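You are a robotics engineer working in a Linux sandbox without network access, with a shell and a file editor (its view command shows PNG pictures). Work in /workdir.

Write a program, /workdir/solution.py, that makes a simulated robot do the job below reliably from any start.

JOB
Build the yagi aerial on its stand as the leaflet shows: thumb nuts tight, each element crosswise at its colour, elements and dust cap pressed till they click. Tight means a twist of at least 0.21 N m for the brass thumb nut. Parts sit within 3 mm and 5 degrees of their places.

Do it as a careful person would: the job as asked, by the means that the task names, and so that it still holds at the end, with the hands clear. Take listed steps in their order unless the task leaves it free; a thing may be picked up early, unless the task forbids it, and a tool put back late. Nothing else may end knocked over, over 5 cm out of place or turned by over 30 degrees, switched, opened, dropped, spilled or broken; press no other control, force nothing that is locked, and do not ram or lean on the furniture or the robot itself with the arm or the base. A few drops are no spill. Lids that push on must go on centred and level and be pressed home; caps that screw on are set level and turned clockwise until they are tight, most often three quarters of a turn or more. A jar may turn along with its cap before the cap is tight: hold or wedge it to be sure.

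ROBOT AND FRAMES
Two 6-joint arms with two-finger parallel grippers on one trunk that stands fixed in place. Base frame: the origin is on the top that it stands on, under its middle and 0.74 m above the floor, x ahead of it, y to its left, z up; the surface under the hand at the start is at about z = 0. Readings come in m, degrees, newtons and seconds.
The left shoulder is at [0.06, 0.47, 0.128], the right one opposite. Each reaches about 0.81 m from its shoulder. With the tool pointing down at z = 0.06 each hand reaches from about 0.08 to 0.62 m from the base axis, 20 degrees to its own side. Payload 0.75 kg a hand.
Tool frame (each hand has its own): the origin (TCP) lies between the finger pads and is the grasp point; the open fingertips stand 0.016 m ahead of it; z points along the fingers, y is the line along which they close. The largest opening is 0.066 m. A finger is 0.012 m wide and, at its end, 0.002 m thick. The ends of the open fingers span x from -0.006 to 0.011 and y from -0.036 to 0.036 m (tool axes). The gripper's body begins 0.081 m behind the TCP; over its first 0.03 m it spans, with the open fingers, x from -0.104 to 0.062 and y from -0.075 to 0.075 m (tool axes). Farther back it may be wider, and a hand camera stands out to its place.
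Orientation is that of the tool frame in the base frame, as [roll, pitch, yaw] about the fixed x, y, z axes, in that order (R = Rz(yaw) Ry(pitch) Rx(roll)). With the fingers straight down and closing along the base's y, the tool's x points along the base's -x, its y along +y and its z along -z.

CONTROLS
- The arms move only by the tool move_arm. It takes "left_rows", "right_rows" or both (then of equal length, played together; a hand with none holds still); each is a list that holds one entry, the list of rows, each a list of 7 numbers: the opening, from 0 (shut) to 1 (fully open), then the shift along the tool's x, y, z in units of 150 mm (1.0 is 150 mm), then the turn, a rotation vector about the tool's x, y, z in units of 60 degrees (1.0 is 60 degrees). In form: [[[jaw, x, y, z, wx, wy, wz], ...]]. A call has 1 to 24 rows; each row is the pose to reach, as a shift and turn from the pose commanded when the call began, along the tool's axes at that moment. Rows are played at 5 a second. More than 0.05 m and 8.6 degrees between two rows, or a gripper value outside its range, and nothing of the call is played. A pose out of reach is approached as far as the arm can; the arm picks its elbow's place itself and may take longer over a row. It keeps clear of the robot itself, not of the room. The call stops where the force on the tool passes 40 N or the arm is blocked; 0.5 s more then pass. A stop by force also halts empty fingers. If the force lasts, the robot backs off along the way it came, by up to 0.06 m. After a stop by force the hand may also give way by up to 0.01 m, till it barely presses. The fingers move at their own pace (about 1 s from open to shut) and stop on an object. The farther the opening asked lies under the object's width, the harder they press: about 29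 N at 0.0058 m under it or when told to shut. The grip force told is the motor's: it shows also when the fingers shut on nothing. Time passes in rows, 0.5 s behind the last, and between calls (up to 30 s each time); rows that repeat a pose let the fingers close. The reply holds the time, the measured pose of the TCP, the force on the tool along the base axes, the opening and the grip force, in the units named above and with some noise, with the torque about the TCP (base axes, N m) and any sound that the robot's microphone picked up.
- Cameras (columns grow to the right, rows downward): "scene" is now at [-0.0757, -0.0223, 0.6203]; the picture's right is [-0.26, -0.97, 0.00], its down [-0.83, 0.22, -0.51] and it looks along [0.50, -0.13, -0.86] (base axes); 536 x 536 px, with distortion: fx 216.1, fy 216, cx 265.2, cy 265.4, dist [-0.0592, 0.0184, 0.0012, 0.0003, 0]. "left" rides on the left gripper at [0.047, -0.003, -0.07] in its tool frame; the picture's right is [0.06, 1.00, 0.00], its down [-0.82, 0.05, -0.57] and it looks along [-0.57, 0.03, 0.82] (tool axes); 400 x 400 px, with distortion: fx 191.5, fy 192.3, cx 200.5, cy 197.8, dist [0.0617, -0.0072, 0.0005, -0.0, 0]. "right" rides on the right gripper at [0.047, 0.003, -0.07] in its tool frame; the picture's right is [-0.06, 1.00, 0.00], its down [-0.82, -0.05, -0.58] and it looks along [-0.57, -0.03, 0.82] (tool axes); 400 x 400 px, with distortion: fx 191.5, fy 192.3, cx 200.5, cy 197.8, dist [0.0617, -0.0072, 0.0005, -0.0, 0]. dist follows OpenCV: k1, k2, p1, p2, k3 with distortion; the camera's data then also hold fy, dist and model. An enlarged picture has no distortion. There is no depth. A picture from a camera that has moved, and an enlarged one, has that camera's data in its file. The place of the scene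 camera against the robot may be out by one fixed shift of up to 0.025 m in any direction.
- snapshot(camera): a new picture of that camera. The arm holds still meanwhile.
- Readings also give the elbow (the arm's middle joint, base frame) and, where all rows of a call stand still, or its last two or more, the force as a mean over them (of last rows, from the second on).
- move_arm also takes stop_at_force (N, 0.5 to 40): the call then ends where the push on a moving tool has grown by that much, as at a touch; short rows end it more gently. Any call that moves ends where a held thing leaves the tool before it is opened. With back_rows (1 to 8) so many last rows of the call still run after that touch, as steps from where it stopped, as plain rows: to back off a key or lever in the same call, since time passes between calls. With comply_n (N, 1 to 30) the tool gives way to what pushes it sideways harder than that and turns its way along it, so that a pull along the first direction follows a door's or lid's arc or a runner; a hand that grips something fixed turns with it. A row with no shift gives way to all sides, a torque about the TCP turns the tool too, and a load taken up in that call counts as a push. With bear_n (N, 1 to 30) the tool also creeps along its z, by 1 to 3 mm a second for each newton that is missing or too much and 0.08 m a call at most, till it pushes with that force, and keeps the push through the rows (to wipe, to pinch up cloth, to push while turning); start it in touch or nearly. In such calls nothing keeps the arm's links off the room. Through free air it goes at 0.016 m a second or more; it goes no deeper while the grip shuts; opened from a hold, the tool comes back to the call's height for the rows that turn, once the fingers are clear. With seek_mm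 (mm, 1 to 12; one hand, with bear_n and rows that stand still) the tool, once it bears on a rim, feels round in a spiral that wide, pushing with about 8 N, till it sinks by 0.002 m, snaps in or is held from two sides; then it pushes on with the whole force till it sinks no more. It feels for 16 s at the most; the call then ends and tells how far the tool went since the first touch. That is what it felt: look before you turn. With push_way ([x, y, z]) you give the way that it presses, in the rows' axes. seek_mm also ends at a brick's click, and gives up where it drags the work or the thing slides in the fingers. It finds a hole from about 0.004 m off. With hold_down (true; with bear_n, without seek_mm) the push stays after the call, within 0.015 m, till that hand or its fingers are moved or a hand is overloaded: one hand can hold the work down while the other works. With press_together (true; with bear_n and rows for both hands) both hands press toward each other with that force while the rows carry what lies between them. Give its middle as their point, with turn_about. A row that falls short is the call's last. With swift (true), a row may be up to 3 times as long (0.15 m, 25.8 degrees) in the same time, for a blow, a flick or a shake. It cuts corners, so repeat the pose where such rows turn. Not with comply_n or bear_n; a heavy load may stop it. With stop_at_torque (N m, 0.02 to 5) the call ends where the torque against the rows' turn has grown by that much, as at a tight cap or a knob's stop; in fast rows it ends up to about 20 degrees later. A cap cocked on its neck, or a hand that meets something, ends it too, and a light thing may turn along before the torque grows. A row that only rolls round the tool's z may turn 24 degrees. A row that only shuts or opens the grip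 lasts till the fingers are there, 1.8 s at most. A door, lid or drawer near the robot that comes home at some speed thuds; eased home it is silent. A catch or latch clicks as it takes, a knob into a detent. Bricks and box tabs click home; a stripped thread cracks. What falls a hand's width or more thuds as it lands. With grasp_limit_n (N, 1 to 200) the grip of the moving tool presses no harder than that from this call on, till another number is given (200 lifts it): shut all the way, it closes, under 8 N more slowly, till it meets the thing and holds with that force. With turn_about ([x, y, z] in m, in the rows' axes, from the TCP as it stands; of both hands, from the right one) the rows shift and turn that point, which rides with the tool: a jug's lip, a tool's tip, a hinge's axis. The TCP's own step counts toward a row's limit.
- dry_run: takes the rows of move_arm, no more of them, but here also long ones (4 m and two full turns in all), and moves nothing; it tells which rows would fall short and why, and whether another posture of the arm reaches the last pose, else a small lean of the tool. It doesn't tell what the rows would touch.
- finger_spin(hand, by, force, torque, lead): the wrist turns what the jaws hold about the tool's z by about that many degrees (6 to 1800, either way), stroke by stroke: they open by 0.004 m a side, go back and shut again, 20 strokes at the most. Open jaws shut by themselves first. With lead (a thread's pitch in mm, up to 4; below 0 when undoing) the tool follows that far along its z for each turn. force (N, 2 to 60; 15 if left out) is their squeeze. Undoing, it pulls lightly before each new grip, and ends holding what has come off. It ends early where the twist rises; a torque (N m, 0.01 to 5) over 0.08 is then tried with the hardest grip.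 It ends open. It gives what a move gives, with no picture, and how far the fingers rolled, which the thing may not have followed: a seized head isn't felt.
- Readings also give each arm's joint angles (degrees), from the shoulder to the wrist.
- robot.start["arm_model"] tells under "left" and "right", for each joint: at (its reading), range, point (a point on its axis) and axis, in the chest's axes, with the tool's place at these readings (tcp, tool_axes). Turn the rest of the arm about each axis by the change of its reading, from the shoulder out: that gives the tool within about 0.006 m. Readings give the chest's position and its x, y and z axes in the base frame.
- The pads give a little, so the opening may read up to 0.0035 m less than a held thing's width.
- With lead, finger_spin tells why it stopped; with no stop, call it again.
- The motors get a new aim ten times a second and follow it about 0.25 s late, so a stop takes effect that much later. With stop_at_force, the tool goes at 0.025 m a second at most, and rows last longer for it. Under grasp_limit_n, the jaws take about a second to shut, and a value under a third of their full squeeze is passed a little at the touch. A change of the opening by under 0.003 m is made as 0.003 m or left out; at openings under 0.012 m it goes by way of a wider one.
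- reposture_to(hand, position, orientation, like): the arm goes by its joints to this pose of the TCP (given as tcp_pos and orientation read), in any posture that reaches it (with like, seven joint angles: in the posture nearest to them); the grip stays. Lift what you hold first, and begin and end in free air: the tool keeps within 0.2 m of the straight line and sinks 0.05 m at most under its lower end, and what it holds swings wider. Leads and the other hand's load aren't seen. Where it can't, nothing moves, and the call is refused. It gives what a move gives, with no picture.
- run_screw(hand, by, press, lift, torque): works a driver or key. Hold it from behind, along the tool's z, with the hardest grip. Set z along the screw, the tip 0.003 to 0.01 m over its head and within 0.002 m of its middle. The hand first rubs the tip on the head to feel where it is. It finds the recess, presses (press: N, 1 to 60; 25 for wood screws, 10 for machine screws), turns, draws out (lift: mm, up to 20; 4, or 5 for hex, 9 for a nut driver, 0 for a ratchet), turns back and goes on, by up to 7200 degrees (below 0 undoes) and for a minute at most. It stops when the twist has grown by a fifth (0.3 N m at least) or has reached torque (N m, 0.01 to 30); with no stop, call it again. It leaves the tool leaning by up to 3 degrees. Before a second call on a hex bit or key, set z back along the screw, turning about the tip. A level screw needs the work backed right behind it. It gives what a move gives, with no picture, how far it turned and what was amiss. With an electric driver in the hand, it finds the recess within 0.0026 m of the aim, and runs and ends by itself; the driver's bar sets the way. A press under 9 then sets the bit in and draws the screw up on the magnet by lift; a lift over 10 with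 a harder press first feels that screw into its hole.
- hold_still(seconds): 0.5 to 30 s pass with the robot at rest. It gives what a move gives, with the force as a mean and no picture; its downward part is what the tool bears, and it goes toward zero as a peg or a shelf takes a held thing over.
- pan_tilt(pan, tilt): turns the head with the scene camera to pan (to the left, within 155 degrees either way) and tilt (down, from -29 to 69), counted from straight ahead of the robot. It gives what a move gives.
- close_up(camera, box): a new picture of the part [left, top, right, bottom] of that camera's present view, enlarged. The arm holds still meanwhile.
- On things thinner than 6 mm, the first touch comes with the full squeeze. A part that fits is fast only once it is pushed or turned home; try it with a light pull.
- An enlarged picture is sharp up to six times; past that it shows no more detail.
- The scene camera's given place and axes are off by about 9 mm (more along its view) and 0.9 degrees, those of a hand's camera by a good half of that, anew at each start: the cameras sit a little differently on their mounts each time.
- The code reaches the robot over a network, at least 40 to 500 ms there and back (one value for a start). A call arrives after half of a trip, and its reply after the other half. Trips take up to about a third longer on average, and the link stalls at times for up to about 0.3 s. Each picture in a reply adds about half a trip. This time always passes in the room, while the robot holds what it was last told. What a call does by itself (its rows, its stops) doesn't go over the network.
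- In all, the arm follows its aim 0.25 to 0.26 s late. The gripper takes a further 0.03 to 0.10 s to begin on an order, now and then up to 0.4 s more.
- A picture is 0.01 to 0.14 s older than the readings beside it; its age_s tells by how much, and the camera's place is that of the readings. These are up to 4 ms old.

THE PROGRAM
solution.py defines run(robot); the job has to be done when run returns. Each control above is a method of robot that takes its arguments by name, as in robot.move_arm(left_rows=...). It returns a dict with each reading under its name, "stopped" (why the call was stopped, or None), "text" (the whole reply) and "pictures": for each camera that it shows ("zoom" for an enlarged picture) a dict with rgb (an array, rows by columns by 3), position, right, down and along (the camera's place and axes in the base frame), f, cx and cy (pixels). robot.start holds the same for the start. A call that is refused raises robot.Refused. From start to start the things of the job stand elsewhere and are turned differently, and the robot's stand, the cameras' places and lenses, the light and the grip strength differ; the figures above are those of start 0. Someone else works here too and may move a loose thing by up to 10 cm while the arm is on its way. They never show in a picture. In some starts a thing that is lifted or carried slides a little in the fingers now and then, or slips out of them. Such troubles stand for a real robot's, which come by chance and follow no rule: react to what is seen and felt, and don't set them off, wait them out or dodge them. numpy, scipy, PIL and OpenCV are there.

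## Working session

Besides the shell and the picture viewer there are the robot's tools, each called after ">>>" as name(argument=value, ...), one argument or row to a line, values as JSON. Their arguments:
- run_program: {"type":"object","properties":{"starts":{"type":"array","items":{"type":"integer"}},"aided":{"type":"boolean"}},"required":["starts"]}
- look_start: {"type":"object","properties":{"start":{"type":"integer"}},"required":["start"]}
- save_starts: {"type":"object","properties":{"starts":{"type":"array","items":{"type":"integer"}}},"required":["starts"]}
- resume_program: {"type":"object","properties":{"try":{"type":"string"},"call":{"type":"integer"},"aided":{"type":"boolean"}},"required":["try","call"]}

Start 0 reads:
clock: 0.0
left_tcp_pos: [0.3291, 0.1327, 0.2409]
left_orientation: [179.4, -0.4, 180.0]
left_wrist_force: [0.2, -0.4, -0.4]
left_torque: [0.01, -0.03, -0.01]
left_gripper_width: 0.0659
left_finger_force: 0.1
left_joint angles: [51.5, 15.3, 0.0, 67.2, 0.0, 98.2, 51.4]
left_elbow: [0.145, 0.363, 0.4021]
right_tcp_pos: [0.305, -0.1799, 0.2419]
right_orientation: [-179.6, -0.4, -179.9]
right_wrist_force: [-0.1, 0.1, 0.7]
right_torque: [-0.02, -0.03, 0.01]
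right_gripper_width: 0.0659
right_finger_force: 0.1
right_joint angles: [49.8, 4.4, 0.0, 82.0, 0.1, 94.2, 49.7]
right_elbow: [0.1129, -0.4068, 0.4229]
chest position: [-0.0002, 0.0, 0.1281]
chest axes: [[1.0, 0.0004, 0.0], [-0.0004, 1.0, 0.0], [0.0, 0.0, 1.0]]
head pan, tilt: [-14.8, 59.0]
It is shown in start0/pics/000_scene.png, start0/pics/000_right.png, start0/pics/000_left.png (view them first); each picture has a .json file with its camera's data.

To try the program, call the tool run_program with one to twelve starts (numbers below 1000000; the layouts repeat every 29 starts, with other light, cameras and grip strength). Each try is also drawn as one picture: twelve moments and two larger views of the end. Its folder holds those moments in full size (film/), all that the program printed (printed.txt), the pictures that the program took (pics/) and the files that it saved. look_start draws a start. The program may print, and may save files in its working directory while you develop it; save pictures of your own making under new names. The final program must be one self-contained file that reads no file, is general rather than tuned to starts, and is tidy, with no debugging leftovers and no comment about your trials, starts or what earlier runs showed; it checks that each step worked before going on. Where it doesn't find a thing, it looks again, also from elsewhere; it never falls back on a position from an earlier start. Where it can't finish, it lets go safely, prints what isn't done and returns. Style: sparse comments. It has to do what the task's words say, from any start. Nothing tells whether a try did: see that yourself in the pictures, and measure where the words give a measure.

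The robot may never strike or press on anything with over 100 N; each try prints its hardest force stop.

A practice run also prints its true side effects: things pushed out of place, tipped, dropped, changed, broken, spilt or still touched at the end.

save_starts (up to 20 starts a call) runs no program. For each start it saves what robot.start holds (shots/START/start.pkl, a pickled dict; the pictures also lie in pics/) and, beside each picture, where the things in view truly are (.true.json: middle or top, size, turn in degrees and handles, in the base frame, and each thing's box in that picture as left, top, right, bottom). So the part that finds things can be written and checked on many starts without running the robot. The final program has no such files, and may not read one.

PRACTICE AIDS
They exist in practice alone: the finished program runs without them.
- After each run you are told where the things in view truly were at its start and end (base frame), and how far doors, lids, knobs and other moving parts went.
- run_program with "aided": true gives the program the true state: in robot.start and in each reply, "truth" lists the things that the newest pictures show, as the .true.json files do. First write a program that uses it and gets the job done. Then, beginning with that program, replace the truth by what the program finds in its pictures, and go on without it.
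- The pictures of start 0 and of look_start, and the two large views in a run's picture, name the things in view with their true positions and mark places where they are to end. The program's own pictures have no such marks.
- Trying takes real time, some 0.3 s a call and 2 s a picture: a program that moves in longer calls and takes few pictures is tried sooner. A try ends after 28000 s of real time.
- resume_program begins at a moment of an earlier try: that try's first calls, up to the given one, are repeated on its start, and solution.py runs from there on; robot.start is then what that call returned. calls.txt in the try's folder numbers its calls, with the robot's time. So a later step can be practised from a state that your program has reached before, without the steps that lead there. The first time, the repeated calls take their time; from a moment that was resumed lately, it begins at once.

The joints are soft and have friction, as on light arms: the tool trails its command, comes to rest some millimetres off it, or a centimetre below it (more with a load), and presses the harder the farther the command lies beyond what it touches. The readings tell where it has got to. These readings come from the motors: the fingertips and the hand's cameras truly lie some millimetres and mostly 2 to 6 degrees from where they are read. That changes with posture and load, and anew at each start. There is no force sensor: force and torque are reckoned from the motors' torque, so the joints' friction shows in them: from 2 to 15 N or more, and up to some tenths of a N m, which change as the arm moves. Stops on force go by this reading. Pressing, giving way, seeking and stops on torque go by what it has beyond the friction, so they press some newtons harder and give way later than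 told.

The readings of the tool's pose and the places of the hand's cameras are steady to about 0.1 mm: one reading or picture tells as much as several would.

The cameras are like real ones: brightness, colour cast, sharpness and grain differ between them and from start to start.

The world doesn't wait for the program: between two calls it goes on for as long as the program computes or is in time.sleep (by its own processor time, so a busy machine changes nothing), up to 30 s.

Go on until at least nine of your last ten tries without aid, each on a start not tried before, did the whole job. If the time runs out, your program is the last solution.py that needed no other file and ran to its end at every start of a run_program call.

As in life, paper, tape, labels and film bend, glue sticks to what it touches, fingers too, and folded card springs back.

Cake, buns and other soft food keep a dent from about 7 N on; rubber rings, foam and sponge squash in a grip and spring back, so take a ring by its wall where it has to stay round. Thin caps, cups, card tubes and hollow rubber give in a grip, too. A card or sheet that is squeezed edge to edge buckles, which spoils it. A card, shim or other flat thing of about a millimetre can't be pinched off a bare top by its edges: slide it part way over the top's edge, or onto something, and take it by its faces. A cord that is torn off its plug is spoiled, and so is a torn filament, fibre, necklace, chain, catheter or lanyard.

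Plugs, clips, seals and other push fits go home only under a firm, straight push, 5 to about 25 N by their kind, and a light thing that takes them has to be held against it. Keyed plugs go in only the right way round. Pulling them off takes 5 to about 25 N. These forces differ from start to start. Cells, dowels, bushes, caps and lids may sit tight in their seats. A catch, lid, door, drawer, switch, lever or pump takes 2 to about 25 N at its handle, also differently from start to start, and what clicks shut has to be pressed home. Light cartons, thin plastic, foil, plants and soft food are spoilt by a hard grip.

```bash
cd /workdir; ls -laR . | head -50; cat start0/pics/*.json; nproc; free -g; python3 -c "import cv2, scipy, numpy; print(cv2.__version__, scipy.__version__, numpy.__version__)"; python3 --version
```

```text
.:
total 16
drwxr-xr-x  4 agent agent 4096 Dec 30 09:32 .
drwxr-xr-x 22 root  root  4096 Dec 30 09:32 ..
drwxr-xr-x  2 agent agent 4096 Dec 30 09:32 pics
drwxr-xr-x  3 agent agent 4096 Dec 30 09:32 start0

./pics:
total 8
drwxr-xr-x 2 agent agent 4096 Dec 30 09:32 .
drwxr-xr-x 4 agent agent 4096 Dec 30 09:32 ..

./start0:
total 12
drwxr-xr-x 3 agent agent 4096 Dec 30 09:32 .
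drwxr-xr-x 4 agent agent 4096 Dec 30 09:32 ..
drwxr-xr-x 2 agent agent 4096 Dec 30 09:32 pics

./start0/pics:
total 888
drwxr-xr-x 2 agent agent   4096 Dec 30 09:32 .
drwxr-xr-x 3 agent agent   4096 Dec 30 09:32 ..
-rw-r--r-- 1 agent agent    274 Jan  1  1970 000_left.json
-rw-r--r-- 1 agent agent 234162 Jan  1  1970 000_left.png
-rw-r--r-- 1 agent agent    276 Jan  1  1970 000_right.json
-rw-r--r-- 1 agent agent 219463 Jan  1  1970 000_right.png
-rw-r--r-- 1 agent agent    279 Jan  1  1970 000_scene.json
-rw-r--r-- 1 agent agent 427530 Jan  1  1970 000_scene.png
{"position": [0.2822, 0.1287, 0.3123], "right": [-0.0598, 0.9982, 0.0114], "down": [0.8226, 0.0428, 0.5671], "along": [0.5656, 0.0433, -0.8236], "f": 191.5, "cx": 200.5, "cy": 197.8, "fy": 192.3, "dist": [0.0617, -0.0072, 0.0005, -0.0, 0], "model": "radial", "age_s": 0.094}{"position": [0.2582, -0.1772, 0.3132], "right": [0.0579, 0.9983, -0.0075], "down": [0.822, -0.0434, 0.5678], "along": [0.5665, -0.0391, -0.8232], "f": 191.5, "cx": 200.5, "cy": 197.8, "fy": 192.3, "dist": [0.0617, -0.0072, 0.0005, -0.0, 0], "model": "radial", "age_s": 0.097}{"position": [-0.0757, -0.0223, 0.6203], "right": [-0.2551, -0.9669, 0.0], "down": [-0.8291, 0.2187, -0.5145], "along": [0.4975, -0.1312, -0.8575], "f": 216.1, "cx": 265.2, "cy": 265.4, "fy": 216.0, "dist": [-0.0592, 0.0184, 0.0012, 0.0003, 0], "model": "radial", "age_s": 0.101}2
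               total        used        free      shared  buff/cache   available
Mem:               3           0           3           0           0           3
Swap:              0           0           0
4.12.0 1.16.1 2.3.5
Python 3.13.15
```

View /workdir/start0/pics/000_scene.png

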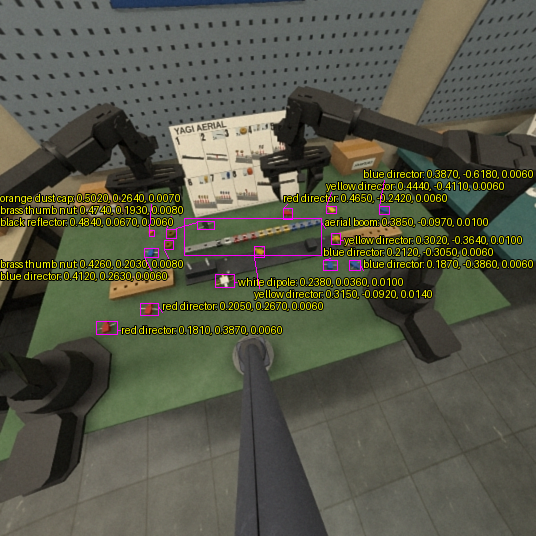

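View /workdir/start0/pics/000_right.png

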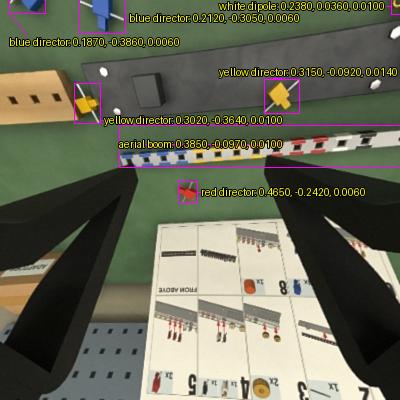

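View /workdir/start0/pics/000_left.png

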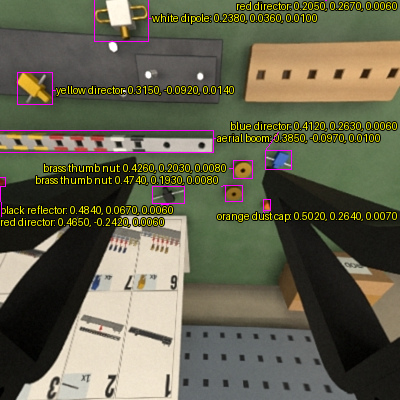

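>>> save_starts(
  starts=[0,1,2,3,4,5,6,7,8,9,10,11,12,13,14],
)

```text
shots/0: start.pkl, pics/000_scene.true.json, pics/000_right.true.json, pics/000_left.true.json
shots/1: start.pkl, pics/000_scene.true.json, pics/000_right.true.json, pics/000_left.true.json
shots/2: start.pkl, pics/000_scene.true.json, pics/000_right.true.json, pics/000_left.true.json
shots/3: start.pkl, pics/000_scene.true.json, pics/000_right.true.json, pics/000_left.true.json
shots/4: start.pkl, pics/000_scene.true.json, pics/000_right.true.json, pics/000_left.true.json
shots/5: start.pkl, pics/000_scene.true.json, pics/000_right.true.json, pics/000_left.true.json
shots/6: start.pkl, pics/000_scene.true.json, pics/000_right.true.json, pics/000_left.true.json
shots/7: start.pkl, pics/000_scene.true.json, pics/000_right.true.json, pics/000_left.true.json
shots/8: start.pkl, pics/000_scene.true.json, pics/000_right.true.json, pics/000_left.true.json
shots/9: start.pkl, pics/000_scene.true.json, pics/000_right.true.json, pics/000_left.true.json
shots/10: start.pkl, pics/000_scene.true.json, pics/000_right.true.json, pics/000_left.true.json
shots/11: start.pkl, pics/000_scene.true.json, pics/000_right.true.json, pics/000_left.true.json
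shots/12: start.pkl, pics/000_scene.true.json, pics/000_right.true.json, pics/000_left.true.json
shots/13: start.pkl, pics/000_scene.true.json, pics/000_right.true.json, pics/000_left.true.json
shots/14: start.pkl, pics/000_scene.true.json, pics/000_right.true.json, pics/000_left.true.json
```

>>> look_start(
  start=1,
)

```text
clock: 0.0
left_tcp_pos: [0.2909, 0.3017, 0.3519]
left_orientation: [179.7, -0.3, -179.9]
left_wrist_force: [-0.3, -0.2, -0.5]
left_torque: [0.02, 0.04, -0.01]
left_gripper_width: 0.066
left_finger_force: 0.0
left_joint angles: [36.1, -9.1, 0.0, 75.9, 0.0, 113.6, 36.1]
left_elbow: [0.069, 0.463, 0.434]
right_tcp_pos: [0.396, -0.4698, 0.2046]
right_orientation: [-179.9, -0.6, -179.8]
right_wrist_force: [0.6, 0.1, -0.6]
right_torque: [0.0, -0.02, -0.01]
right_gripper_width: 0.066
right_finger_force: 0.1
right_joint angles: [0.1, -3.8, 0.0, 99.0, -0.1, 85.5, -0.2]
right_elbow: [0.0991, -0.4701, 0.431]
chest position: [0.0, -0.0001, 0.1281]
chest axes: [[1.0, 0.0, 0.0], [0.0, 1.0, 0.0], [0.0, 0.0, 1.0]]
head pan, tilt: [7.6, 51.4]
pictures: runs/002_start1/pics/000_scene.png, runs/002_start1/pics/000_right.png, runs/002_start1/pics/000_left.png
```

```bash
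cd /workdir; cat shots/0/pics/000_scene.true.json; echo; python3 -c "
import pickle
d=pickle.load(open('shots/0/start.pkl','rb'))
for k,v in d.items():
    if k=='pictures':
        for c,p in v.items(): print(c,{a:(b.shape if a=='rgb' else b) for a,b in p.items()})
    else: print(k,':',v)
"
```

```text
{"time_s": 0.0, "things": [{"name": "aerial boom", "centre": [0.385, -0.097, 0.01], "size": [0.49, 0.022, 0.02], "yaw": -89.0, "tilt": 0, "foot_top_z": [0.0, 0.02], "box": [184, 218, 321, 255]}, {"name": "brass thumb nut", "centre": [0.474, 0.193, 0.008], "size": [0.03, 0.03, 0.015], "yaw": -93.0, "tilt": 0, "foot_top_z": [0.0, 0.015], "box": [166, 229, 176, 238]}, {"name": "brass thumb nut", "centre": [0.426, 0.203, 0.008], "size": [0.03, 0.03, 0.015], "yaw": -92.0, "tilt": 0, "foot_top_z": [0.0, 0.015], "box": [164, 240, 173, 249]}, {"name": "black reflector", "centre": [0.484, 0.067, 0.006], "size": [0.012, 0.066, 0.033], "yaw": -162.0, "tilt": 90, "foot_top_z": [0.0, 0.012], "box": [197, 221, 214, 229]}, {"name": "white dipole", "centre": [0.238, 0.036, 0.01], "size": [0.016, 0.06, 0.043], "yaw": -174.0, "tilt": 79, "foot_top_z": [-0.002, 0.022], "box": [215, 274, 234, 287]}, {"name": "red director", "centre": [0.205, 0.267, 0.006], "size": [0.012, 0.054, 0.033], "yaw": -16.0, "tilt": 90, "foot_top_z": [0.0, 0.012], "box": [140, 303, 158, 315]}, {"name": "red director", "centre": [0.181, 0.387, 0.006], "size": [0.012, 0.054, 0.033], "yaw": 6.0, "tilt": 90, "foot_top_z": [0.0, 0.012], "box": [96, 321, 117, 334]}, {"name": "red director", "centre": [0.465, -0.242, 0.006], "size": [0.012, 0.054, 0.033], "yaw": -119.0, "tilt": 90, "foot_top_z": [0.0, 0.012], "box": [283, 208, 292, 219]}, {"name": "yellow director", "centre": [0.315, -0.092, 0.014], "size": [0.012, 0.051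, 0.033], "yaw": 40.0, "tilt": 90, "foot_top_z": [0.008, 0.02], "box": [254, 246, 264, 257]}, {"name": "yellow director", "centre": [0.444, -0.411, 0.006], "size": [0.012, 0.051, 0.033], "yaw": 19.0, "tilt": 90, "foot_top_z": [0.0, 0.012], "box": [326, 206, 336, 213]}, {"name": "yellow director", "centre": [0.302, -0.364, 0.01], "size": [0.012, 0.051, 0.033], "yaw": -81.0, "tilt": 105, "foot_top_z": [0.0, 0.02], "box": [331, 233, 340, 244]}, {"name": "blue director", "centre": [0.412, 0.263, 0.006], "size": [0.012, 0.048, 0.033], "yaw": -18.0, "tilt": 90, "foot_top_z": [0.0, 0.012], "box": [144, 248, 158, 257]}, {"name": "blue director", "centre": [0.387, -0.618, 0.006], "size": [0.012, 0.048, 0.033], "yaw": -147.0, "tilt": 90, "foot_top_z": [0.0, 0.012], "box": [379, 206, 389, 214]}, {"name": "blue director", "centre": [0.212, -0.305, 0.006], "size": [0.012, 0.048, 0.033], "yaw": -22.0, "tilt": 90, "foot_top_z": [0.0, 0.012], "box": [323, 260, 337, 270]}, {"name": "blue director", "centre": [0.187, -0.386, 0.006], "size": [0.012, 0.048, 0.033], "yaw": -155.0, "tilt": 90, "foot_top_z": [0.0, 0.012], "box": [349, 260, 360, 270]}, {"name": "orange dust cap", "centre": [0.502, 0.264, 0.007], "size": [0.016, 0.016, 0.014], "yaw": -65.0, "tilt": 0, "foot_top_z": [0.0, 0.014], "box": [149, 230, 154, 236]}]}
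stopped : None
text : clock: 0.0
left_tcp_pos: [0.3291, 0.1327, 0.2409]
left_orientation: [179.4, -0.4, 180.0]
left_wrist_force: [0.2, -0.4, -0.4]
left_torque: [0.01, -0.03, -0.01]
left_gripper_width: 0.0659
left_finger_force: 0.1
left_joint angles: [51.5, 15.3, 0.0, 67.2, 0.0, 98.2, 51.4]
left_elbow: [0.145, 0.363, 0.4021]
right_tcp_pos: [0.305, -0.1799, 0.2419]
right_orientation: [-179.6, -0.4, -179.9]
right_wrist_force: [-0.1, 0.1, 0.7]
right_torque: [-0.02, -0.03, 0.01]
right_gripper_width: 0.0659
right_finger_force: 0.1
right_joint angles: [49.8, 4.4, 0.0, 82.0, 0.1, 94.2, 49.7]
right_elbow: [0.1129, -0.4068, 0.4229]
chest position: [-0.0002, 0.0, 0.1281]
chest axes: [[1.0, 0.0004, 0.0], [-0.0004, 1.0, 0.0], [0.0, 0.0, 1.0]]
head pan, tilt: [-14.8, 59.0]
clock : 0.0
left_tcp_pos : [0.3291, 0.1327, 0.2409]
left_orientation : [179.4, -0.4, 180.0]
left_wrist_force : [0.2, -0.4, -0.4]
left_torque : [0.01, -0.03, -0.01]
left_gripper_width : 0.0659
left_finger_force : 0.1
left_joint angles : [51.5, 15.3, 0.0, 67.2, 0.0, 98.2, 51.4]
left_elbow : [0.145, 0.363, 0.4021]
right_tcp_pos : [0.305, -0.1799, 0.2419]
right_orientation : [-179.6, -0.4, -179.9]
right_wrist_force : [-0.1, 0.1, 0.7]
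right_torque : [-0.02, -0.03, 0.01]
right_gripper_width : 0.0659
right_finger_force : 0.1
right_joint angles : [49.8, 4.4, 0.0, 82.0, 0.1, 94.2, 49.7]
right_elbow : [0.1129, -0.4068, 0.4229]
chest position : [-0.0002, 0.0, 0.1281]
chest axes : [[1.0, 0.0004, 0.0], [-0.0004, 1.0, 0.0], [0.0, 0.0, 1.0]]
head pan, tilt : [-14.8, 59.0]
scene {'position': array([-0.0757, -0.0223,  0.6203]), 'right': array([-0.2551, -0.9669,  0.    ]), 'down': array([-0.8291,  0.2187, -0.5145]), 'along': array([ 0.4975, -0.1312, -0.8575]), 'f': 216.1, 'cx': 265.2, 'cy': 265.4, 'fy': 216.0, 'dist': array([-0.0592,  0.0184,  0.0012,  0.0003,  0.    ]), 'model': 'radial', 'age_s': 0.101, 'rgb': (536, 536, 3)}
right {'position': array([ 0.2582, -0.1772,  0.3132]), 'right': array([ 0.0579,  0.9983, -0.0075]), 'down': array([ 0.822 , -0.0434,  0.5678]), 'along': array([ 0.5665, -0.0391, -0.8232]), 'f': 191.5, 'cx': 200.5, 'cy': 197.8, 'fy': 192.3, 'dist': array([ 0.0617, -0.0072,  0.0005, -0.    ,  0.    ]), 'model': 'radial', 'age_s': 0.097, 'rgb': (400, 400, 3)}
left {'position': array([0.2822, 0.1287, 0.3123]), 'right': array([-0.0598,  0.9982,  0.0114]), 'down': array([0.8226, 0.0428, 0.5671]), 'along': array([ 0.5656,  0.0433, -0.8236]), 'f': 191.5, 'cx': 200.5, 'cy': 197.8, 'fy': 192.3, 'dist': array([ 0.0617, -0.0072,  0.0005, -0.    ,  0.    ]), 'model': 'radial', 'age_s': 0.094, 'rgb': (400, 400, 3)}
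arm_model : {'left': {'at': [51.46, 15.31, 0.0, 67.25, 0.0, 98.23, 51.37], 'range': [[-175.0, 175.0], [-104.0, 70.0], [0.0, 0.0], [2.0, 178.0], [-175.0, 175.0], [-105.0, 126.0], [-175.0, 175.0]], 'point': [[0.06, 0.47, -0.048], [0.06, 0.47, 0.0], [0.06, 0.47, 0.0], [0.1451, 0.3631, 0.2737], [0.2687, 0.208, 0.2996], [0.3305, 0.1304, 0.3125], [0.3296, 0.1316, 0.2078]], 'axis': [[0.0, 0.0, -1.0], [0.7822, 0.623, 0.0], [0.0, 0.0, 0.0], [0.7822, 0.623, 0.0], [-0.6178, 0.7756, -0.1295], [0.7822, 0.623, 0.0], [0.0086, -0.0107, 0.9999]], 'slides': [False, False, False, False, False, False, False], 'tcp': [0.3288, 0.1326, 0.1128], 'tool_axes': [[-1.0, 0.0007, 0.0078], [0.0008, 0.9999, 0.0107], [-0.0078, 0.0107, -0.9999]]}, 'right': {'at': [49.77, 4.36, 0.0, 82.02, 0.08, 94.2, 49.67], 'range': [[-175.0, 175.0], [-104.0, 70.0], [0.0, 0.0], [2.0, 178.0], [-175.0, 175.0], [-105.0, 126.0], [-175.0, 175.0]], 'point': [[0.06, -0.47, -0.048], [0.06, -0.47, 0.0], [0.06, -0.47, 0.0], [0.1131, -0.4073, 0.2946], [0.242, -0.2549, 0.3073], [0.3064, -0.1787, 0.3136], [0.3056, -0.1794, 0.2089]], 'axis': [[0.0, 0.0, 1.0], [-0.7635, 0.6458, 0.0], [0.0, 0.0, 0.0], [-0.7635, 0.6458, 0.0], [0.6445, 0.762, 0.0632], [-0.7636, 0.6457, 0.0014], [-0.0076, -0.0067, -0.9999]], 'slides': [False, False, False, False, False, False, False], 'tcp': [0.305, -0.18, 0.1139], 'tool_axes': [[-1.0, -0.0011, 0.0068], [-0.0011, 1.0, -0.0067], [-0.0068, -0.0067, -1.0]]}}
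```

View /workdir/runs/002_start1/pics/000_scene.png

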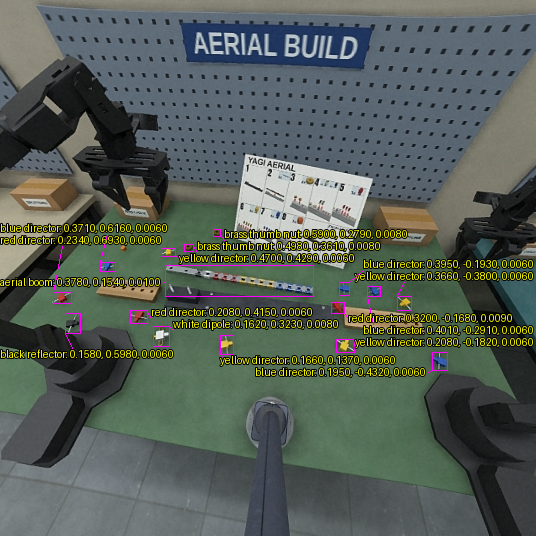

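>>> save_starts(
  starts=[15,16,17,18,19,20,21,22,23,24,25,26,27,28],
)

```text
shots/15: start.pkl, pics/000_scene.true.json, pics/000_right.true.json, pics/000_left.true.json
shots/16: start.pkl, pics/000_scene.true.json, pics/000_right.true.json, pics/000_left.true.json
shots/17: start.pkl, pics/000_scene.true.json, pics/000_right.true.json, pics/000_left.true.json
shots/18: start.pkl, pics/000_scene.true.json, pics/000_right.true.json, pics/000_left.true.json
shots/19: start.pkl, pics/000_scene.true.json, pics/000_right.true.json, pics/000_left.true.json
shots/20: start.pkl, pics/000_scene.true.json, pics/000_right.true.json, pics/000_left.true.json
shots/21: start.pkl, pics/000_scene.true.json, pics/000_right.true.json, pics/000_left.true.json
shots/22: start.pkl, pics/000_scene.true.json, pics/000_right.true.json, pics/000_left.true.json
shots/23: start.pkl, pics/000_scene.true.json, pics/000_right.true.json, pics/000_left.true.json
shots/24: start.pkl, pics/000_scene.true.json, pics/000_right.true.json, pics/000_left.true.json
shots/25: start.pkl, pics/000_scene.true.json, pics/000_right.true.json, pics/000_left.true.json
shots/26: start.pkl, pics/000_scene.true.json, pics/000_right.true.json, pics/000_left.true.json
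shots/27: start.pkl, pics/000_scene.true.json, pics/000_right.true.json, pics/000_left.true.json
shots/28: start.pkl, pics/000_scene.true.json, pics/000_right.true.json, pics/000_left.true.json
```

```bash
cd /workdir; cat > solution.py <<'EOF'
import numpy as np
from PIL import Image
def run(robot):
    print([a for a in dir(robot) if not a.startswith('_')])
    def z(name, box, cam='scene'):
        r = robot.close_up(camera=cam, box=box)
        p = r['pictures']['zoom']
        print(name, {k:(v.shape if k=='rgb' else v) for k,v in p.items()}, r.get('clock'))
        print(r['text'])
        Image.fromarray(p['rgb']).save(name+'.png')
    z('leaf', [230,145,380,275])
    z('leaf1', [235,150,315,230])
    z('leaf2', [300,155,380,235])
    z('leaf3', [230,190,310,270])
    z('leaf4', [295,195,375,275])
    z('boom1', [155,240,245,330])
    z('boom2', [240,245,330,335])
    z('part1', [90,270,180,360])
    z('part2', [325,270,415,360])
    z('part3', [100,205,230,285])
EOF
```

```text
(no output)
```

>>> run_program(
  starts=[1],
  aided=true,
)

```text
start 1: the program ran to its end; ended at 6 s after 10 calls; force stops 0; side effects: none; picture: runs/004_start1/film.png
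truly, at the start (base frame, m): aerial boom middle [0.378, 0.154, 0.01], turned -93.0 degrees; brass thumb nut middle [0.59, 0.279, 0.008], turned -62.0 degrees; brass thumb nut middle [0.498, 0.361, 0.008], turned -172.0 degrees; black reflector middle [0.158, 0.598, 0.006], turned -76.0 degrees; white dipole middle [0.162, 0.323, 0.008], turned -70.0 degrees; red director middle [0.208, 0.415, 0.006], turned 176.0 degrees; red director middle [0.234, 0.693, 0.006], turned 52.0 degrees; red director middle [0.32, -0.168, 0.009], turned 89.0 degrees; yellow director middle [0.47, 0.429, 0.006], turned 30.0 degrees; yellow director middle [0.166, 0.137, 0.006], turned -71.0 degrees; yellow director middle [0.366, -0.38, 0.006], turned 125.0 degrees; yellow director middle [0.208, -0.182, 0.006], turned -28.0 degrees; blue director middle [0.371, 0.616, 0.006], turned -164.0 degrees; blue director middle [0.395, -0.193, 0.006], turned 93.0 degrees; blue director middle [0.195, -0.432, 0.006], turned 70.0 degrees; blue director middle [0.401, -0.291, 0.006], turned 29.0 degrees
truly, at the end (base frame, m): aerial boom middle [0.378, 0.154, 0.01], turned -93.0 degrees; brass thumb nut middle [0.59, 0.279, 0.008], turned -62.0 degrees; brass thumb nut middle [0.498, 0.361, 0.008], turned -172.0 degrees; black reflector middle [0.158, 0.598, 0.006], turned -76.0 degrees; white dipole middle [0.162, 0.323, 0.008], turned -70.0 degrees; red director middle [0.208, 0.415, 0.006], turned 176.0 degrees; red director middle [0.234, 0.693, 0.006], turned 52.0 degrees; red director middle [0.32, -0.168, 0.009], turned 89.0 degrees; yellow director middle [0.47, 0.429, 0.006], turned 30.0 degrees; yellow director middle [0.166, 0.137, 0.006], turned -71.0 degrees; yellow director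 middle [0.366, -0.38, 0.006], turned 125.0 degrees; yellow director middle [0.208, -0.182, 0.006], turned -28.0 degrees; blue director middle [0.371, 0.616, 0.006], turned -164.0 degrees; blue director middle [0.395, -0.193, 0.006], turned 93.0 degrees; blue director middle [0.195, -0.432, 0.006], turned 70.0 degrees; blue director middle [0.401, -0.291, 0.006], turned 29.0 degrees
132,  0.6327]), 'right': array([ 0.1328, -0.9911,  0.    ]), 'down': array([-0.7749, -0.1039, -0.6235]), 'along': array([ 0.618 ,  0.0828, -0.7818]), 'f': 1482.9, 'cx': -225.1, 'cy': 733.0, 'age_s': 0.029, 'rgb': (536, 536, 3)} None
6.46 times; it has an f, cx and cy of its own
leaf3 {'position': array([-0.0616,  0.0132,  0.6327]), 'right': array([ 0.1328, -0.9911,  0.    ]), 'down': array([-0.7749, -0.1039, -0.6235]), 'along': array([ 0.618 ,  0.0828, -0.7818]), 'f': 1524.9, 'cx': 235.8, 'cy': 505.5, 'age_s': 0.017, 'rgb': (536, 536, 3)} None
6.64 times; it has an f, cx and cy of its own
leaf4 {'position': array([-0.0616,  0.0132,  0.6327]), 'right': array([ 0.1328, -0.9911,  0.    ]), 'down': array([-0.7749, -0.1039, -0.6235]), 'along': array([ 0.618 ,  0.0828, -0.7818]), 'f': 1501.3, 'cx': -195.2, 'cy': 471.1, 'age_s': 0.032, 'rgb': (536, 536, 3)} None
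6.54 times; it has an f, cx and cy of its own
boom1 {'position': array([-0.0616,  0.0132,  0.6327]), 'right': array([ 0.1328, -0.9911,  0.    ]), 'down': array([-0.7749, -0.1039, -0.6235]), 'along': array([ 0.618 ,  0.0828, -0.7818]), 'f': 1339.2, 'cx': 653.5, 'cy': 151.9, 'age_s': 0.023, 'rgb': (536, 536, 3)} None
5.83 times; it has an f, cx and cy of its own
boom2 {'position': array([-0.0616,  0.0132,  0.6327]), 'right': array([ 0.1328, -0.9911,  0.    ]), 'down': array([-0.7749, -0.1039, -0.6235]), 'along': array([ 0.618 ,  0.0828, -0.7818]), 'f': 1356.8, 'cx': 149.7, 'cy': 121.1, 'age_s': 0.015, 'rgb': (536, 536, 3)} None
5.91 times; it has an f, cx and cy of its own
part1 {'position': array([-0.0616,  0.0132,  0.6327]), 'right': array([ 0.1328, -0.9911,  0.    ]), 'down': array([-0.7749, -0.1039, -0.6235]), 'along': array([ 0.618 ,  0.0828, -0.7818]), 'f': 1284.7, 'cx': 1016.4, 'cy': -18.6, 'age_s': 0.016, 'rgb': (536, 536, 3)} None
5.60 times; it has an f, cx and cy of its own
part2 {'position': array([-0.0616,  0.0132,  0.6327]), 'right': array([ 0.1328, -0.9911,  0.    ]), 'down': array([-0.7749, -0.1039, -0.6235]), 'along': array([ 0.618 ,  0.0828, -0.7818]), 'f': 1307.9, 'cx': -342.0, 'cy': -21.8, 'age_s': 0.041, 'rgb': (536, 536, 3)} None
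5.70 times; it has an f, cx and cy of its own
part3 {'position': array([-0.0616,  0.0132,  0.6327]), 'right': array([ 0.1328, -0.9911,  0.    ]), 'down': array([-0.7749, -0.1039, -0.6235]), 'along': array([ 0.618 ,  0.0828, -0.7818]), 'f': 910.2, 'cx': 675.7, 'cy': 352.0, 'age_s': 0.042, 'rgb': (536, 536, 3)} None
3.96 times; it has an f, cx and cy of its own
```

```bash
cd /workdir; ls -R runs/004_start1 | head -60; head -c 600 runs/004_start1/printed.txt; cat runs/004_start1/calls.txt
```

```text
runs/004_start1:
boom1.png
boom2.png
calls.txt
film
film.png
leaf.png
leaf1.png
leaf2.png
leaf3.png
leaf4.png
part1.png
part2.png
part3.png
pics
printed.txt
solution.py

runs/004_start1/film:
00_0s.png
01_0s.png
02_0s.png
03_6s.png
04_6s.png
05_6s.png
06_6s.png
07_6s.png
08_6s.png
09_6s.png
10_6s.png
11_6s.png

runs/004_start1/pics:
000_left.json
000_left.png
000_right.json
000_right.png
000_scene.json
000_scene.png
001_zoom.json
001_zoom.png
002_zoom.json
002_zoom.png
003_zoom.json
003_zoom.png
004_zoom.json
004_zoom.png
005_zoom.json
005_zoom.png
006_zoom.json
006_zoom.png
007_zoom.json
007_zoom.png
008_zoom.json
008_zoom.png
009_zoom.json
009_zoom.png
010_zoom.json
010_zoom.png
['Refused', 'start']
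leaf {'position': array([-0.0616,  0.0132,  0.6327]), 'right': array([ 0.1328, -0.9911,  0.    ]), 'down': array([-0.7749, -0.1039, -0.6235]), 'along': array([ 0.618 ,  0.0828, -0.7818]), 'f': 799.4, 'cx': 124.7, 'cy': 467.0, 'age_s': 0.02, 'rgb': (536, 536, 3)} None
3.48 times; it has an f, cx and cy of its own
leaf1 {'position': array([-0.0616,  0.0132,  0.6327]), 'right': array([ 0.1328, -0.9911,  0.    ]), 'down': array([-0.7749, -0.1039, -0.6235]), 'along': array([ 0.618 ,  0.0828, -0.7818]), 'f': 1498.2, 'cx': 202.7, 'cy': 767.1, 'age_s': 0.014, 'rgb': (536, 536, 3)}1 0.2 s close_up
2 0.8 s close_up
3 1.3 s close_up
4 2.0 s close_up
5 2.5 s close_up
6 3.1 s close_up
7 3.7 s close_up
8 4.3 s close_up
9 4.9 s close_up
10 5.5 s close_up
```

View /workdir/runs/004_start1/leaf.png

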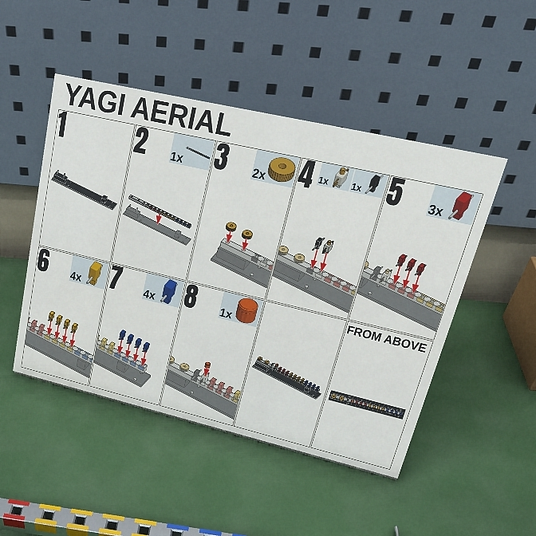

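```bash
cd /workdir; mkdir -p v; cat > mont.py <<'EOF'
import sys
from PIL import Image
def mont(out, files, cols=2, size=None):
    ims=[Image.open(f).convert('RGB') for f in files]
    if size: ims=[i.resize((size,int(size*i.height/i.width)),Image.LANCZOS) for i in ims]
    w=max(i.width for i in ims); h=max(i.height for i in ims)
    rows=(len(ims)+cols-1)//cols
    M=Image.new('RGB',(w*cols,h*rows))
    for k,i in enumerate(ims): M.paste(i,((k%cols)*w,(k//cols)*h))
    M.save(out)
if __name__=='__main__':
    mont(sys.argv[1], sys.argv[4:], int(sys.argv[2]), int(sys.argv[3]) or None)
EOF
python3 mont.py v/a.png 2 0 runs/004_start1/leaf[1-4].png; python3 mont.py v/b.png 2 0 runs/004_start1/{boom1,boom2,part1,part2}.png
```

```text
(no output)
```

View /workdir/v/a.png

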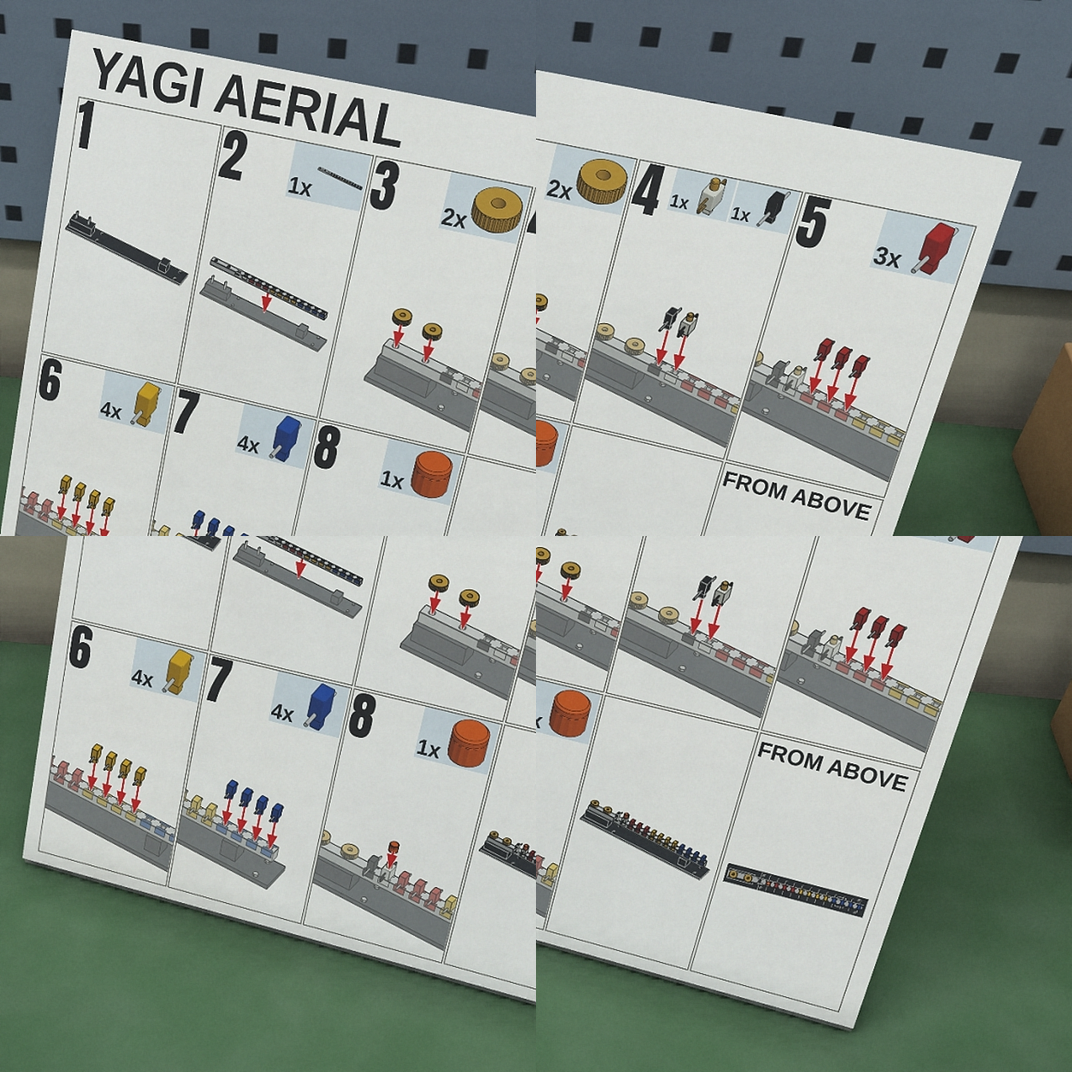

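View /workdir/v/b.png

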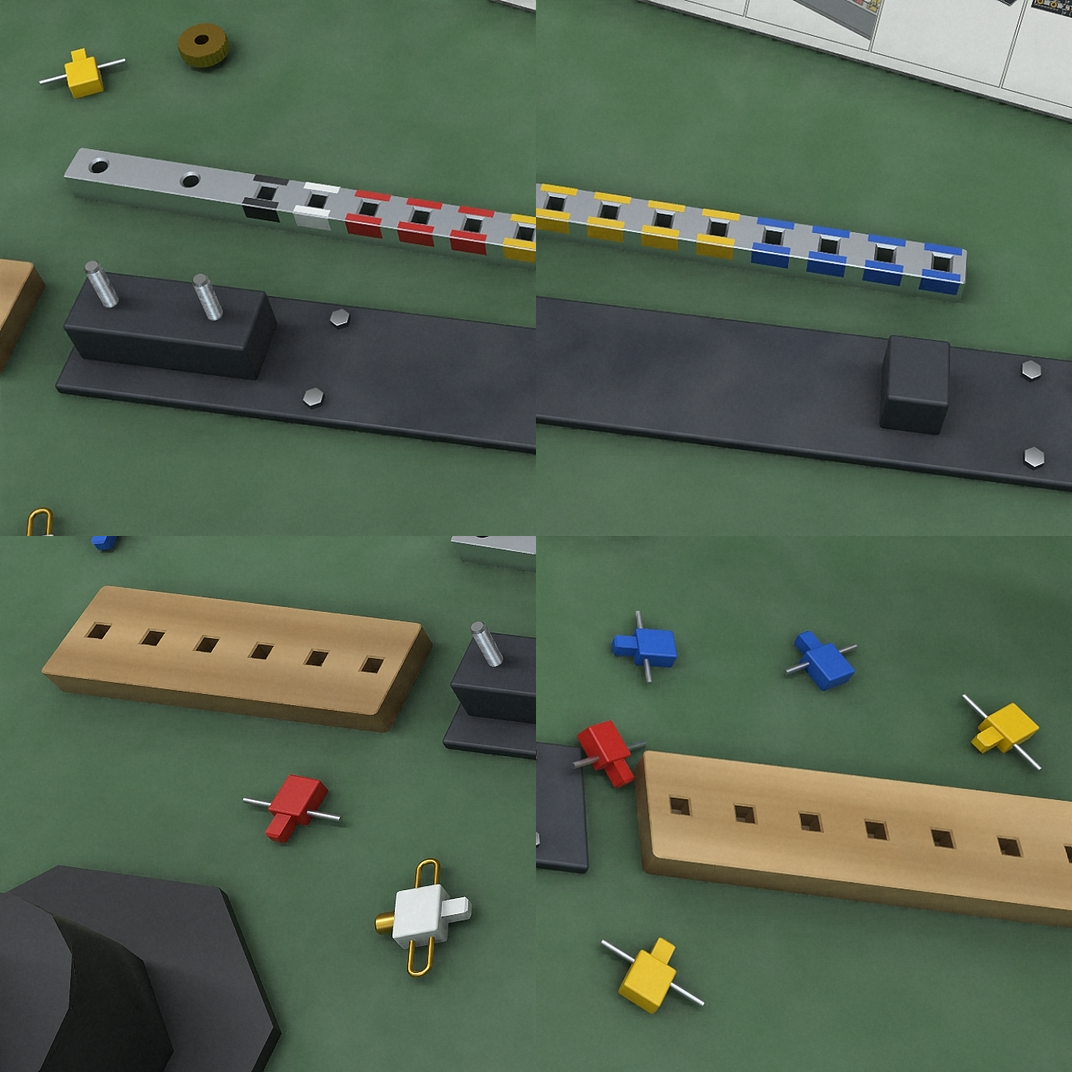

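```bash
cd /workdir; cat > survey.py <<'EOF'
import json,glob,numpy as np,cv2
W=520;H=200
M=np.full((H*10,W*3,3),255,np.uint8)
col={'red':(0,0,255),'yel':(0,190,220),'blu':(255,0,0),'bla':(0,0,0),'whi':(150,150,150),'ora':(0,120,255),'bra':(0,100,130),'aer':(90,90,90)}
for s in range(29):
    th={}
    for c in ('scene','left','right'):
        for t in json.load(open(f'shots/{s}/pics/000_{c}.true.json'))['things']:
            th[(t['name'],tuple(t['centre']))]=t
    T=list(th.values())
    ox,oy=(s%3)*W,(s//3)*H
    def P(x,y): return (int(ox+W/2-y*300),int(oy+H-5-x*280))
    cv2.rectangle(M,(ox,oy),(ox+W,oy+H),(200,200,200))
    cv2.putText(M,f'{s} n={len(T)}',(ox+3,oy+15),0,0.5,(0,0,0))
    for y in(-.47,.47): cv2.circle(M,P(.06,y),6,(0,0,0))
    b=[t for t in T if t['name']=='aerial boom'][0]
    odd=[(t['name'][:3],t['tilt'],t['centre'][2]) for t in T if ('direc' in t['name'] or 'refl' in t['name']) and (t['tilt']!=90 or t['centre'][2]>0.0065)]
    print(s,len(T),'boom',b['centre'],b['yaw'],b['tilt'],'nuts',[(t['centre'][:2],t['tilt']) for t in T if 'nut' in t['name']],'cap',[(t['centre'],t['tilt']) for t in T if 'cap' in t['name']],'dip',[(t['centre'][2],t['tilt']) for t in T if 'dip' in t['name']],odd)
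    for t in T:
        x,y,_=t['centre'];c=col[t['name'][:3]]
        if t['name']=='aerial boom':
            a=np.radians(t['yaw']);d=.245*np.array([np.cos(a),np.sin(a)])
            cv2.line(M,P(x-d[0],y-d[1]),P(x+d[0],y+d[1]),c,5)
        else: cv2.circle(M,P(x,y),4,c,-1 if t['tilt']>45 else 2)
cv2.imwrite('v/a.png',M)
EOF
python3 survey.py
```

```text
0 16 boom [0.385, -0.097, 0.01] -89.0 0 nuts [([0.474, 0.193], 0), ([0.426, 0.203], 0)] cap [([0.502, 0.264, 0.007], 0)] dip [(0.01, 79)] [('yel', 90, 0.014), ('yel', 105, 0.01)]
1 16 boom [0.378, 0.154, 0.01] -93.0 0 nuts [([0.59, 0.279], 0), ([0.498, 0.361], 0)] cap [] dip [(0.008, 90)] [('red', 79, 0.009)]
2 16 boom [0.432, -0.039, 0.01] 91.0 0 nuts [([0.371, 0.239], 0), ([0.367, 0.311], 0)] cap [] dip [(0.016, 90)] [('yel', 90, 0.014), ('blu', 95, 0.015)]
3 16 boom [0.377, 0.036, 0.01] -88.0 0 nuts [([0.48, 0.398], 0), ([0.368, 0.427], 0)] cap [] dip [(0.008, 90)] [('blu', 90, 0.014), ('blu', 90, 0.014)]
4 16 boom [0.412, -0.045, 0.01] -88.0 0 nuts [([0.337, 0.156], 0), ([0.342, 0.258], 0)] cap [] dip [(0.016, 90)] [('blu', 103, 0.009), ('blu', 90, 0.014)]
5 16 boom [0.39, 0.1, 0.01] -90.0 0 nuts [([0.526, 0.405], 0), ([0.582, 0.389], 0)] cap [] dip [(0.008, 90)] [('red', 75, 0.009), ('yel', 90, 0.008), ('blu', 90, 0.014)]
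6 16 boom [0.436, 0.041, 0.01] 91.0 0 nuts [([0.407, 0.435], 0), ([0.39, 0.499], 0)] cap [([0.376, 0.586, 0.007], 0)] dip [] [('yel', 90, 0.014), ('blu', 90, 0.014)]
7 16 boom [0.381, 0.06, 0.01] -87.0 0 nuts [([0.467, 0.3], 0), ([0.543, 0.353], 0)] cap [] dip [(0.016, 90)] [('red', 90, 0.014)]
8 16 boom [0.361, 0.069, 0.01] 91.0 0 nuts [([0.477, 0.375], 0), ([0.417, 0.251], 0)] cap [] dip [(0.012, 86)] [('blu', 117, 0.014)]
9 16 boom [0.386, 0.173, 0.01] -89.0 0 nuts [([0.445, 0.381], 0), ([0.396, 0.488], 0)] cap [] dip [(0.016, 90)] [('red', 100, 0.012), ('blu', 90, 0.014)]
10 16 boom [0.401, -0.104, 0.01] -88.0 0 nuts [([0.476, 0.133], 0), ([0.41, 0.245], 0)] cap [] dip [(0.016, 90)] [('blu', 80, 0.011)]
11 16 boom [0.382, -0.089, 0.01] -92.0 0 nuts [([0.477, 0.191], 0), ([0.512, 0.297], 0)] cap [([0.402, 0.349, 0.007], 0)] dip [(0.008, 90)] [('yel', 120, 0.014)]
12 16 boom [0.39, 0.1, 0.01] -90.0 0 nuts [([0.439, 0.383], 0), ([0.402, 0.439], 0)] cap [] dip [(0.008, 90)] []
13 16 boom [0.143, 0.092, 0.01] 97.0 0 nuts [([0.458, 0.308], 0), ([0.391, 0.389], 0)] cap [] dip [(0.016, 90)] [('red', 65, 0.011), ('blu', 90, 0.007)]
14 16 boom [0.373, -0.084, 0.01] -98.0 0 nuts [([0.367, 0.227], 0), ([0.483, 0.272], 0)] cap [] dip [(0.016, 90)] []
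15 16 boom [0.357, -0.205, 0.01] -91.0 0 nuts [([0.444, 0.072], 0), ([0.489, 0.164], 0)] cap [] dip [(0.008, 90)] []
16 16 boom [0.381, 0.098, 0.01] -90.0 0 nuts [([0.397, 0.419], 0), ([0.463, 0.516], 0)] cap [] dip [(0.008, 90)] [('bla', 90, 0.007), ('red', 90, 0.014), ('red', 90, 0.014), ('blu', 112, 0.013)]
17 16 boom [0.375, 0.102, 0.01] -91.0 0 nuts [([0.52, 0.325], 0), ([0.513, 0.383], 0)] cap [] dip [(0.008, 90)] [('blu', 90, 0.014)]
18 16 boom [0.404, -0.098, 0.01] -88.0 0 nuts [([0.384, 0.194], 0), ([0.401, 0.316], 0)] cap [] dip [(0.008, 90)] [('red', 90, 0.014), ('yel', 90, 0.014), ('blu', 90, 0.008)]
19 16 boom [0.319, 0.07, 0.01] -89.0 0 nuts [([0.409, 0.212], 0), ([0.443, 0.287], 0)] cap [] dip [(0.008, 90)] [('yel', 90, 0.014), ('blu', 90, 0.007)]
20 16 boom [0.43, 0.085, 0.01] -94.0 0 nuts [([0.369, 0.388], 0), ([0.432, 0.538], 0)] cap [] dip [(0.008, 90)] [('red', 101, 0.009), ('yel', 90, 0.014), ('yel', 108, 0.013)]
21 16 boom [0.353, -0.081, 0.01] -90.0 0 nuts [([0.411, 0.06], 0), ([0.507, 0.219], 0)] cap [] dip [(0.008, 90)] []
22 16 boom [0.433, -0.015, 0.01] -81.0 0 nuts [([0.428, 0.381], 0), ([0.464, 0.468], 0)] cap [] dip [(0.016, 90)] [('red', 104, 0.01), ('blu', 71, 0.009)]
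23 16 boom [0.423, -0.122, 0.01] 88.0 0 nuts [([0.458, 0.27], 0), ([0.326, 0.373], 0)] cap [] dip [(0.012, 80)] [('blu', 90, 0.014)]
24 16 boom [0.34, -0.15, 0.01] -90.0 0 nuts [([0.303, 0.14], 0), ([0.409, 0.269], 0)] cap [] dip [(0.016, 90)] [('red', 90, 0.014), ('blu', 72, 0.009), ('blu', 101, 0.009)]
25 16 boom [0.369, -0.103, 0.01] -89.0 0 nuts [([0.382, 0.251], 0), ([0.481, 0.232], 0)] cap [] dip [(0.008, 90)] []
26 16 boom [0.391, 0.1, 0.01] -89.0 0 nuts [([0.52, 0.419], 0), ([0.567, 0.533], 0)] cap [] dip [(0.008, 90)] []
27 16 boom [0.39, -0.1, 0.01] -90.0 0 nuts [([0.437, 0.194], 0), ([0.388, 0.328], 0)] cap [] dip [(0.016, 90)] [('yel', 94, 0.012)]
28 16 boom [0.435, -0.029, 0.01] -100.0 0 nuts [([0.493, 0.285], 0), ([0.41, 0.272], 0)] cap [] dip [(0.014, 76)] [('red', 90, 0.014), ('blu', 90, 0.014), ('blu', 75, 0.009)]
```

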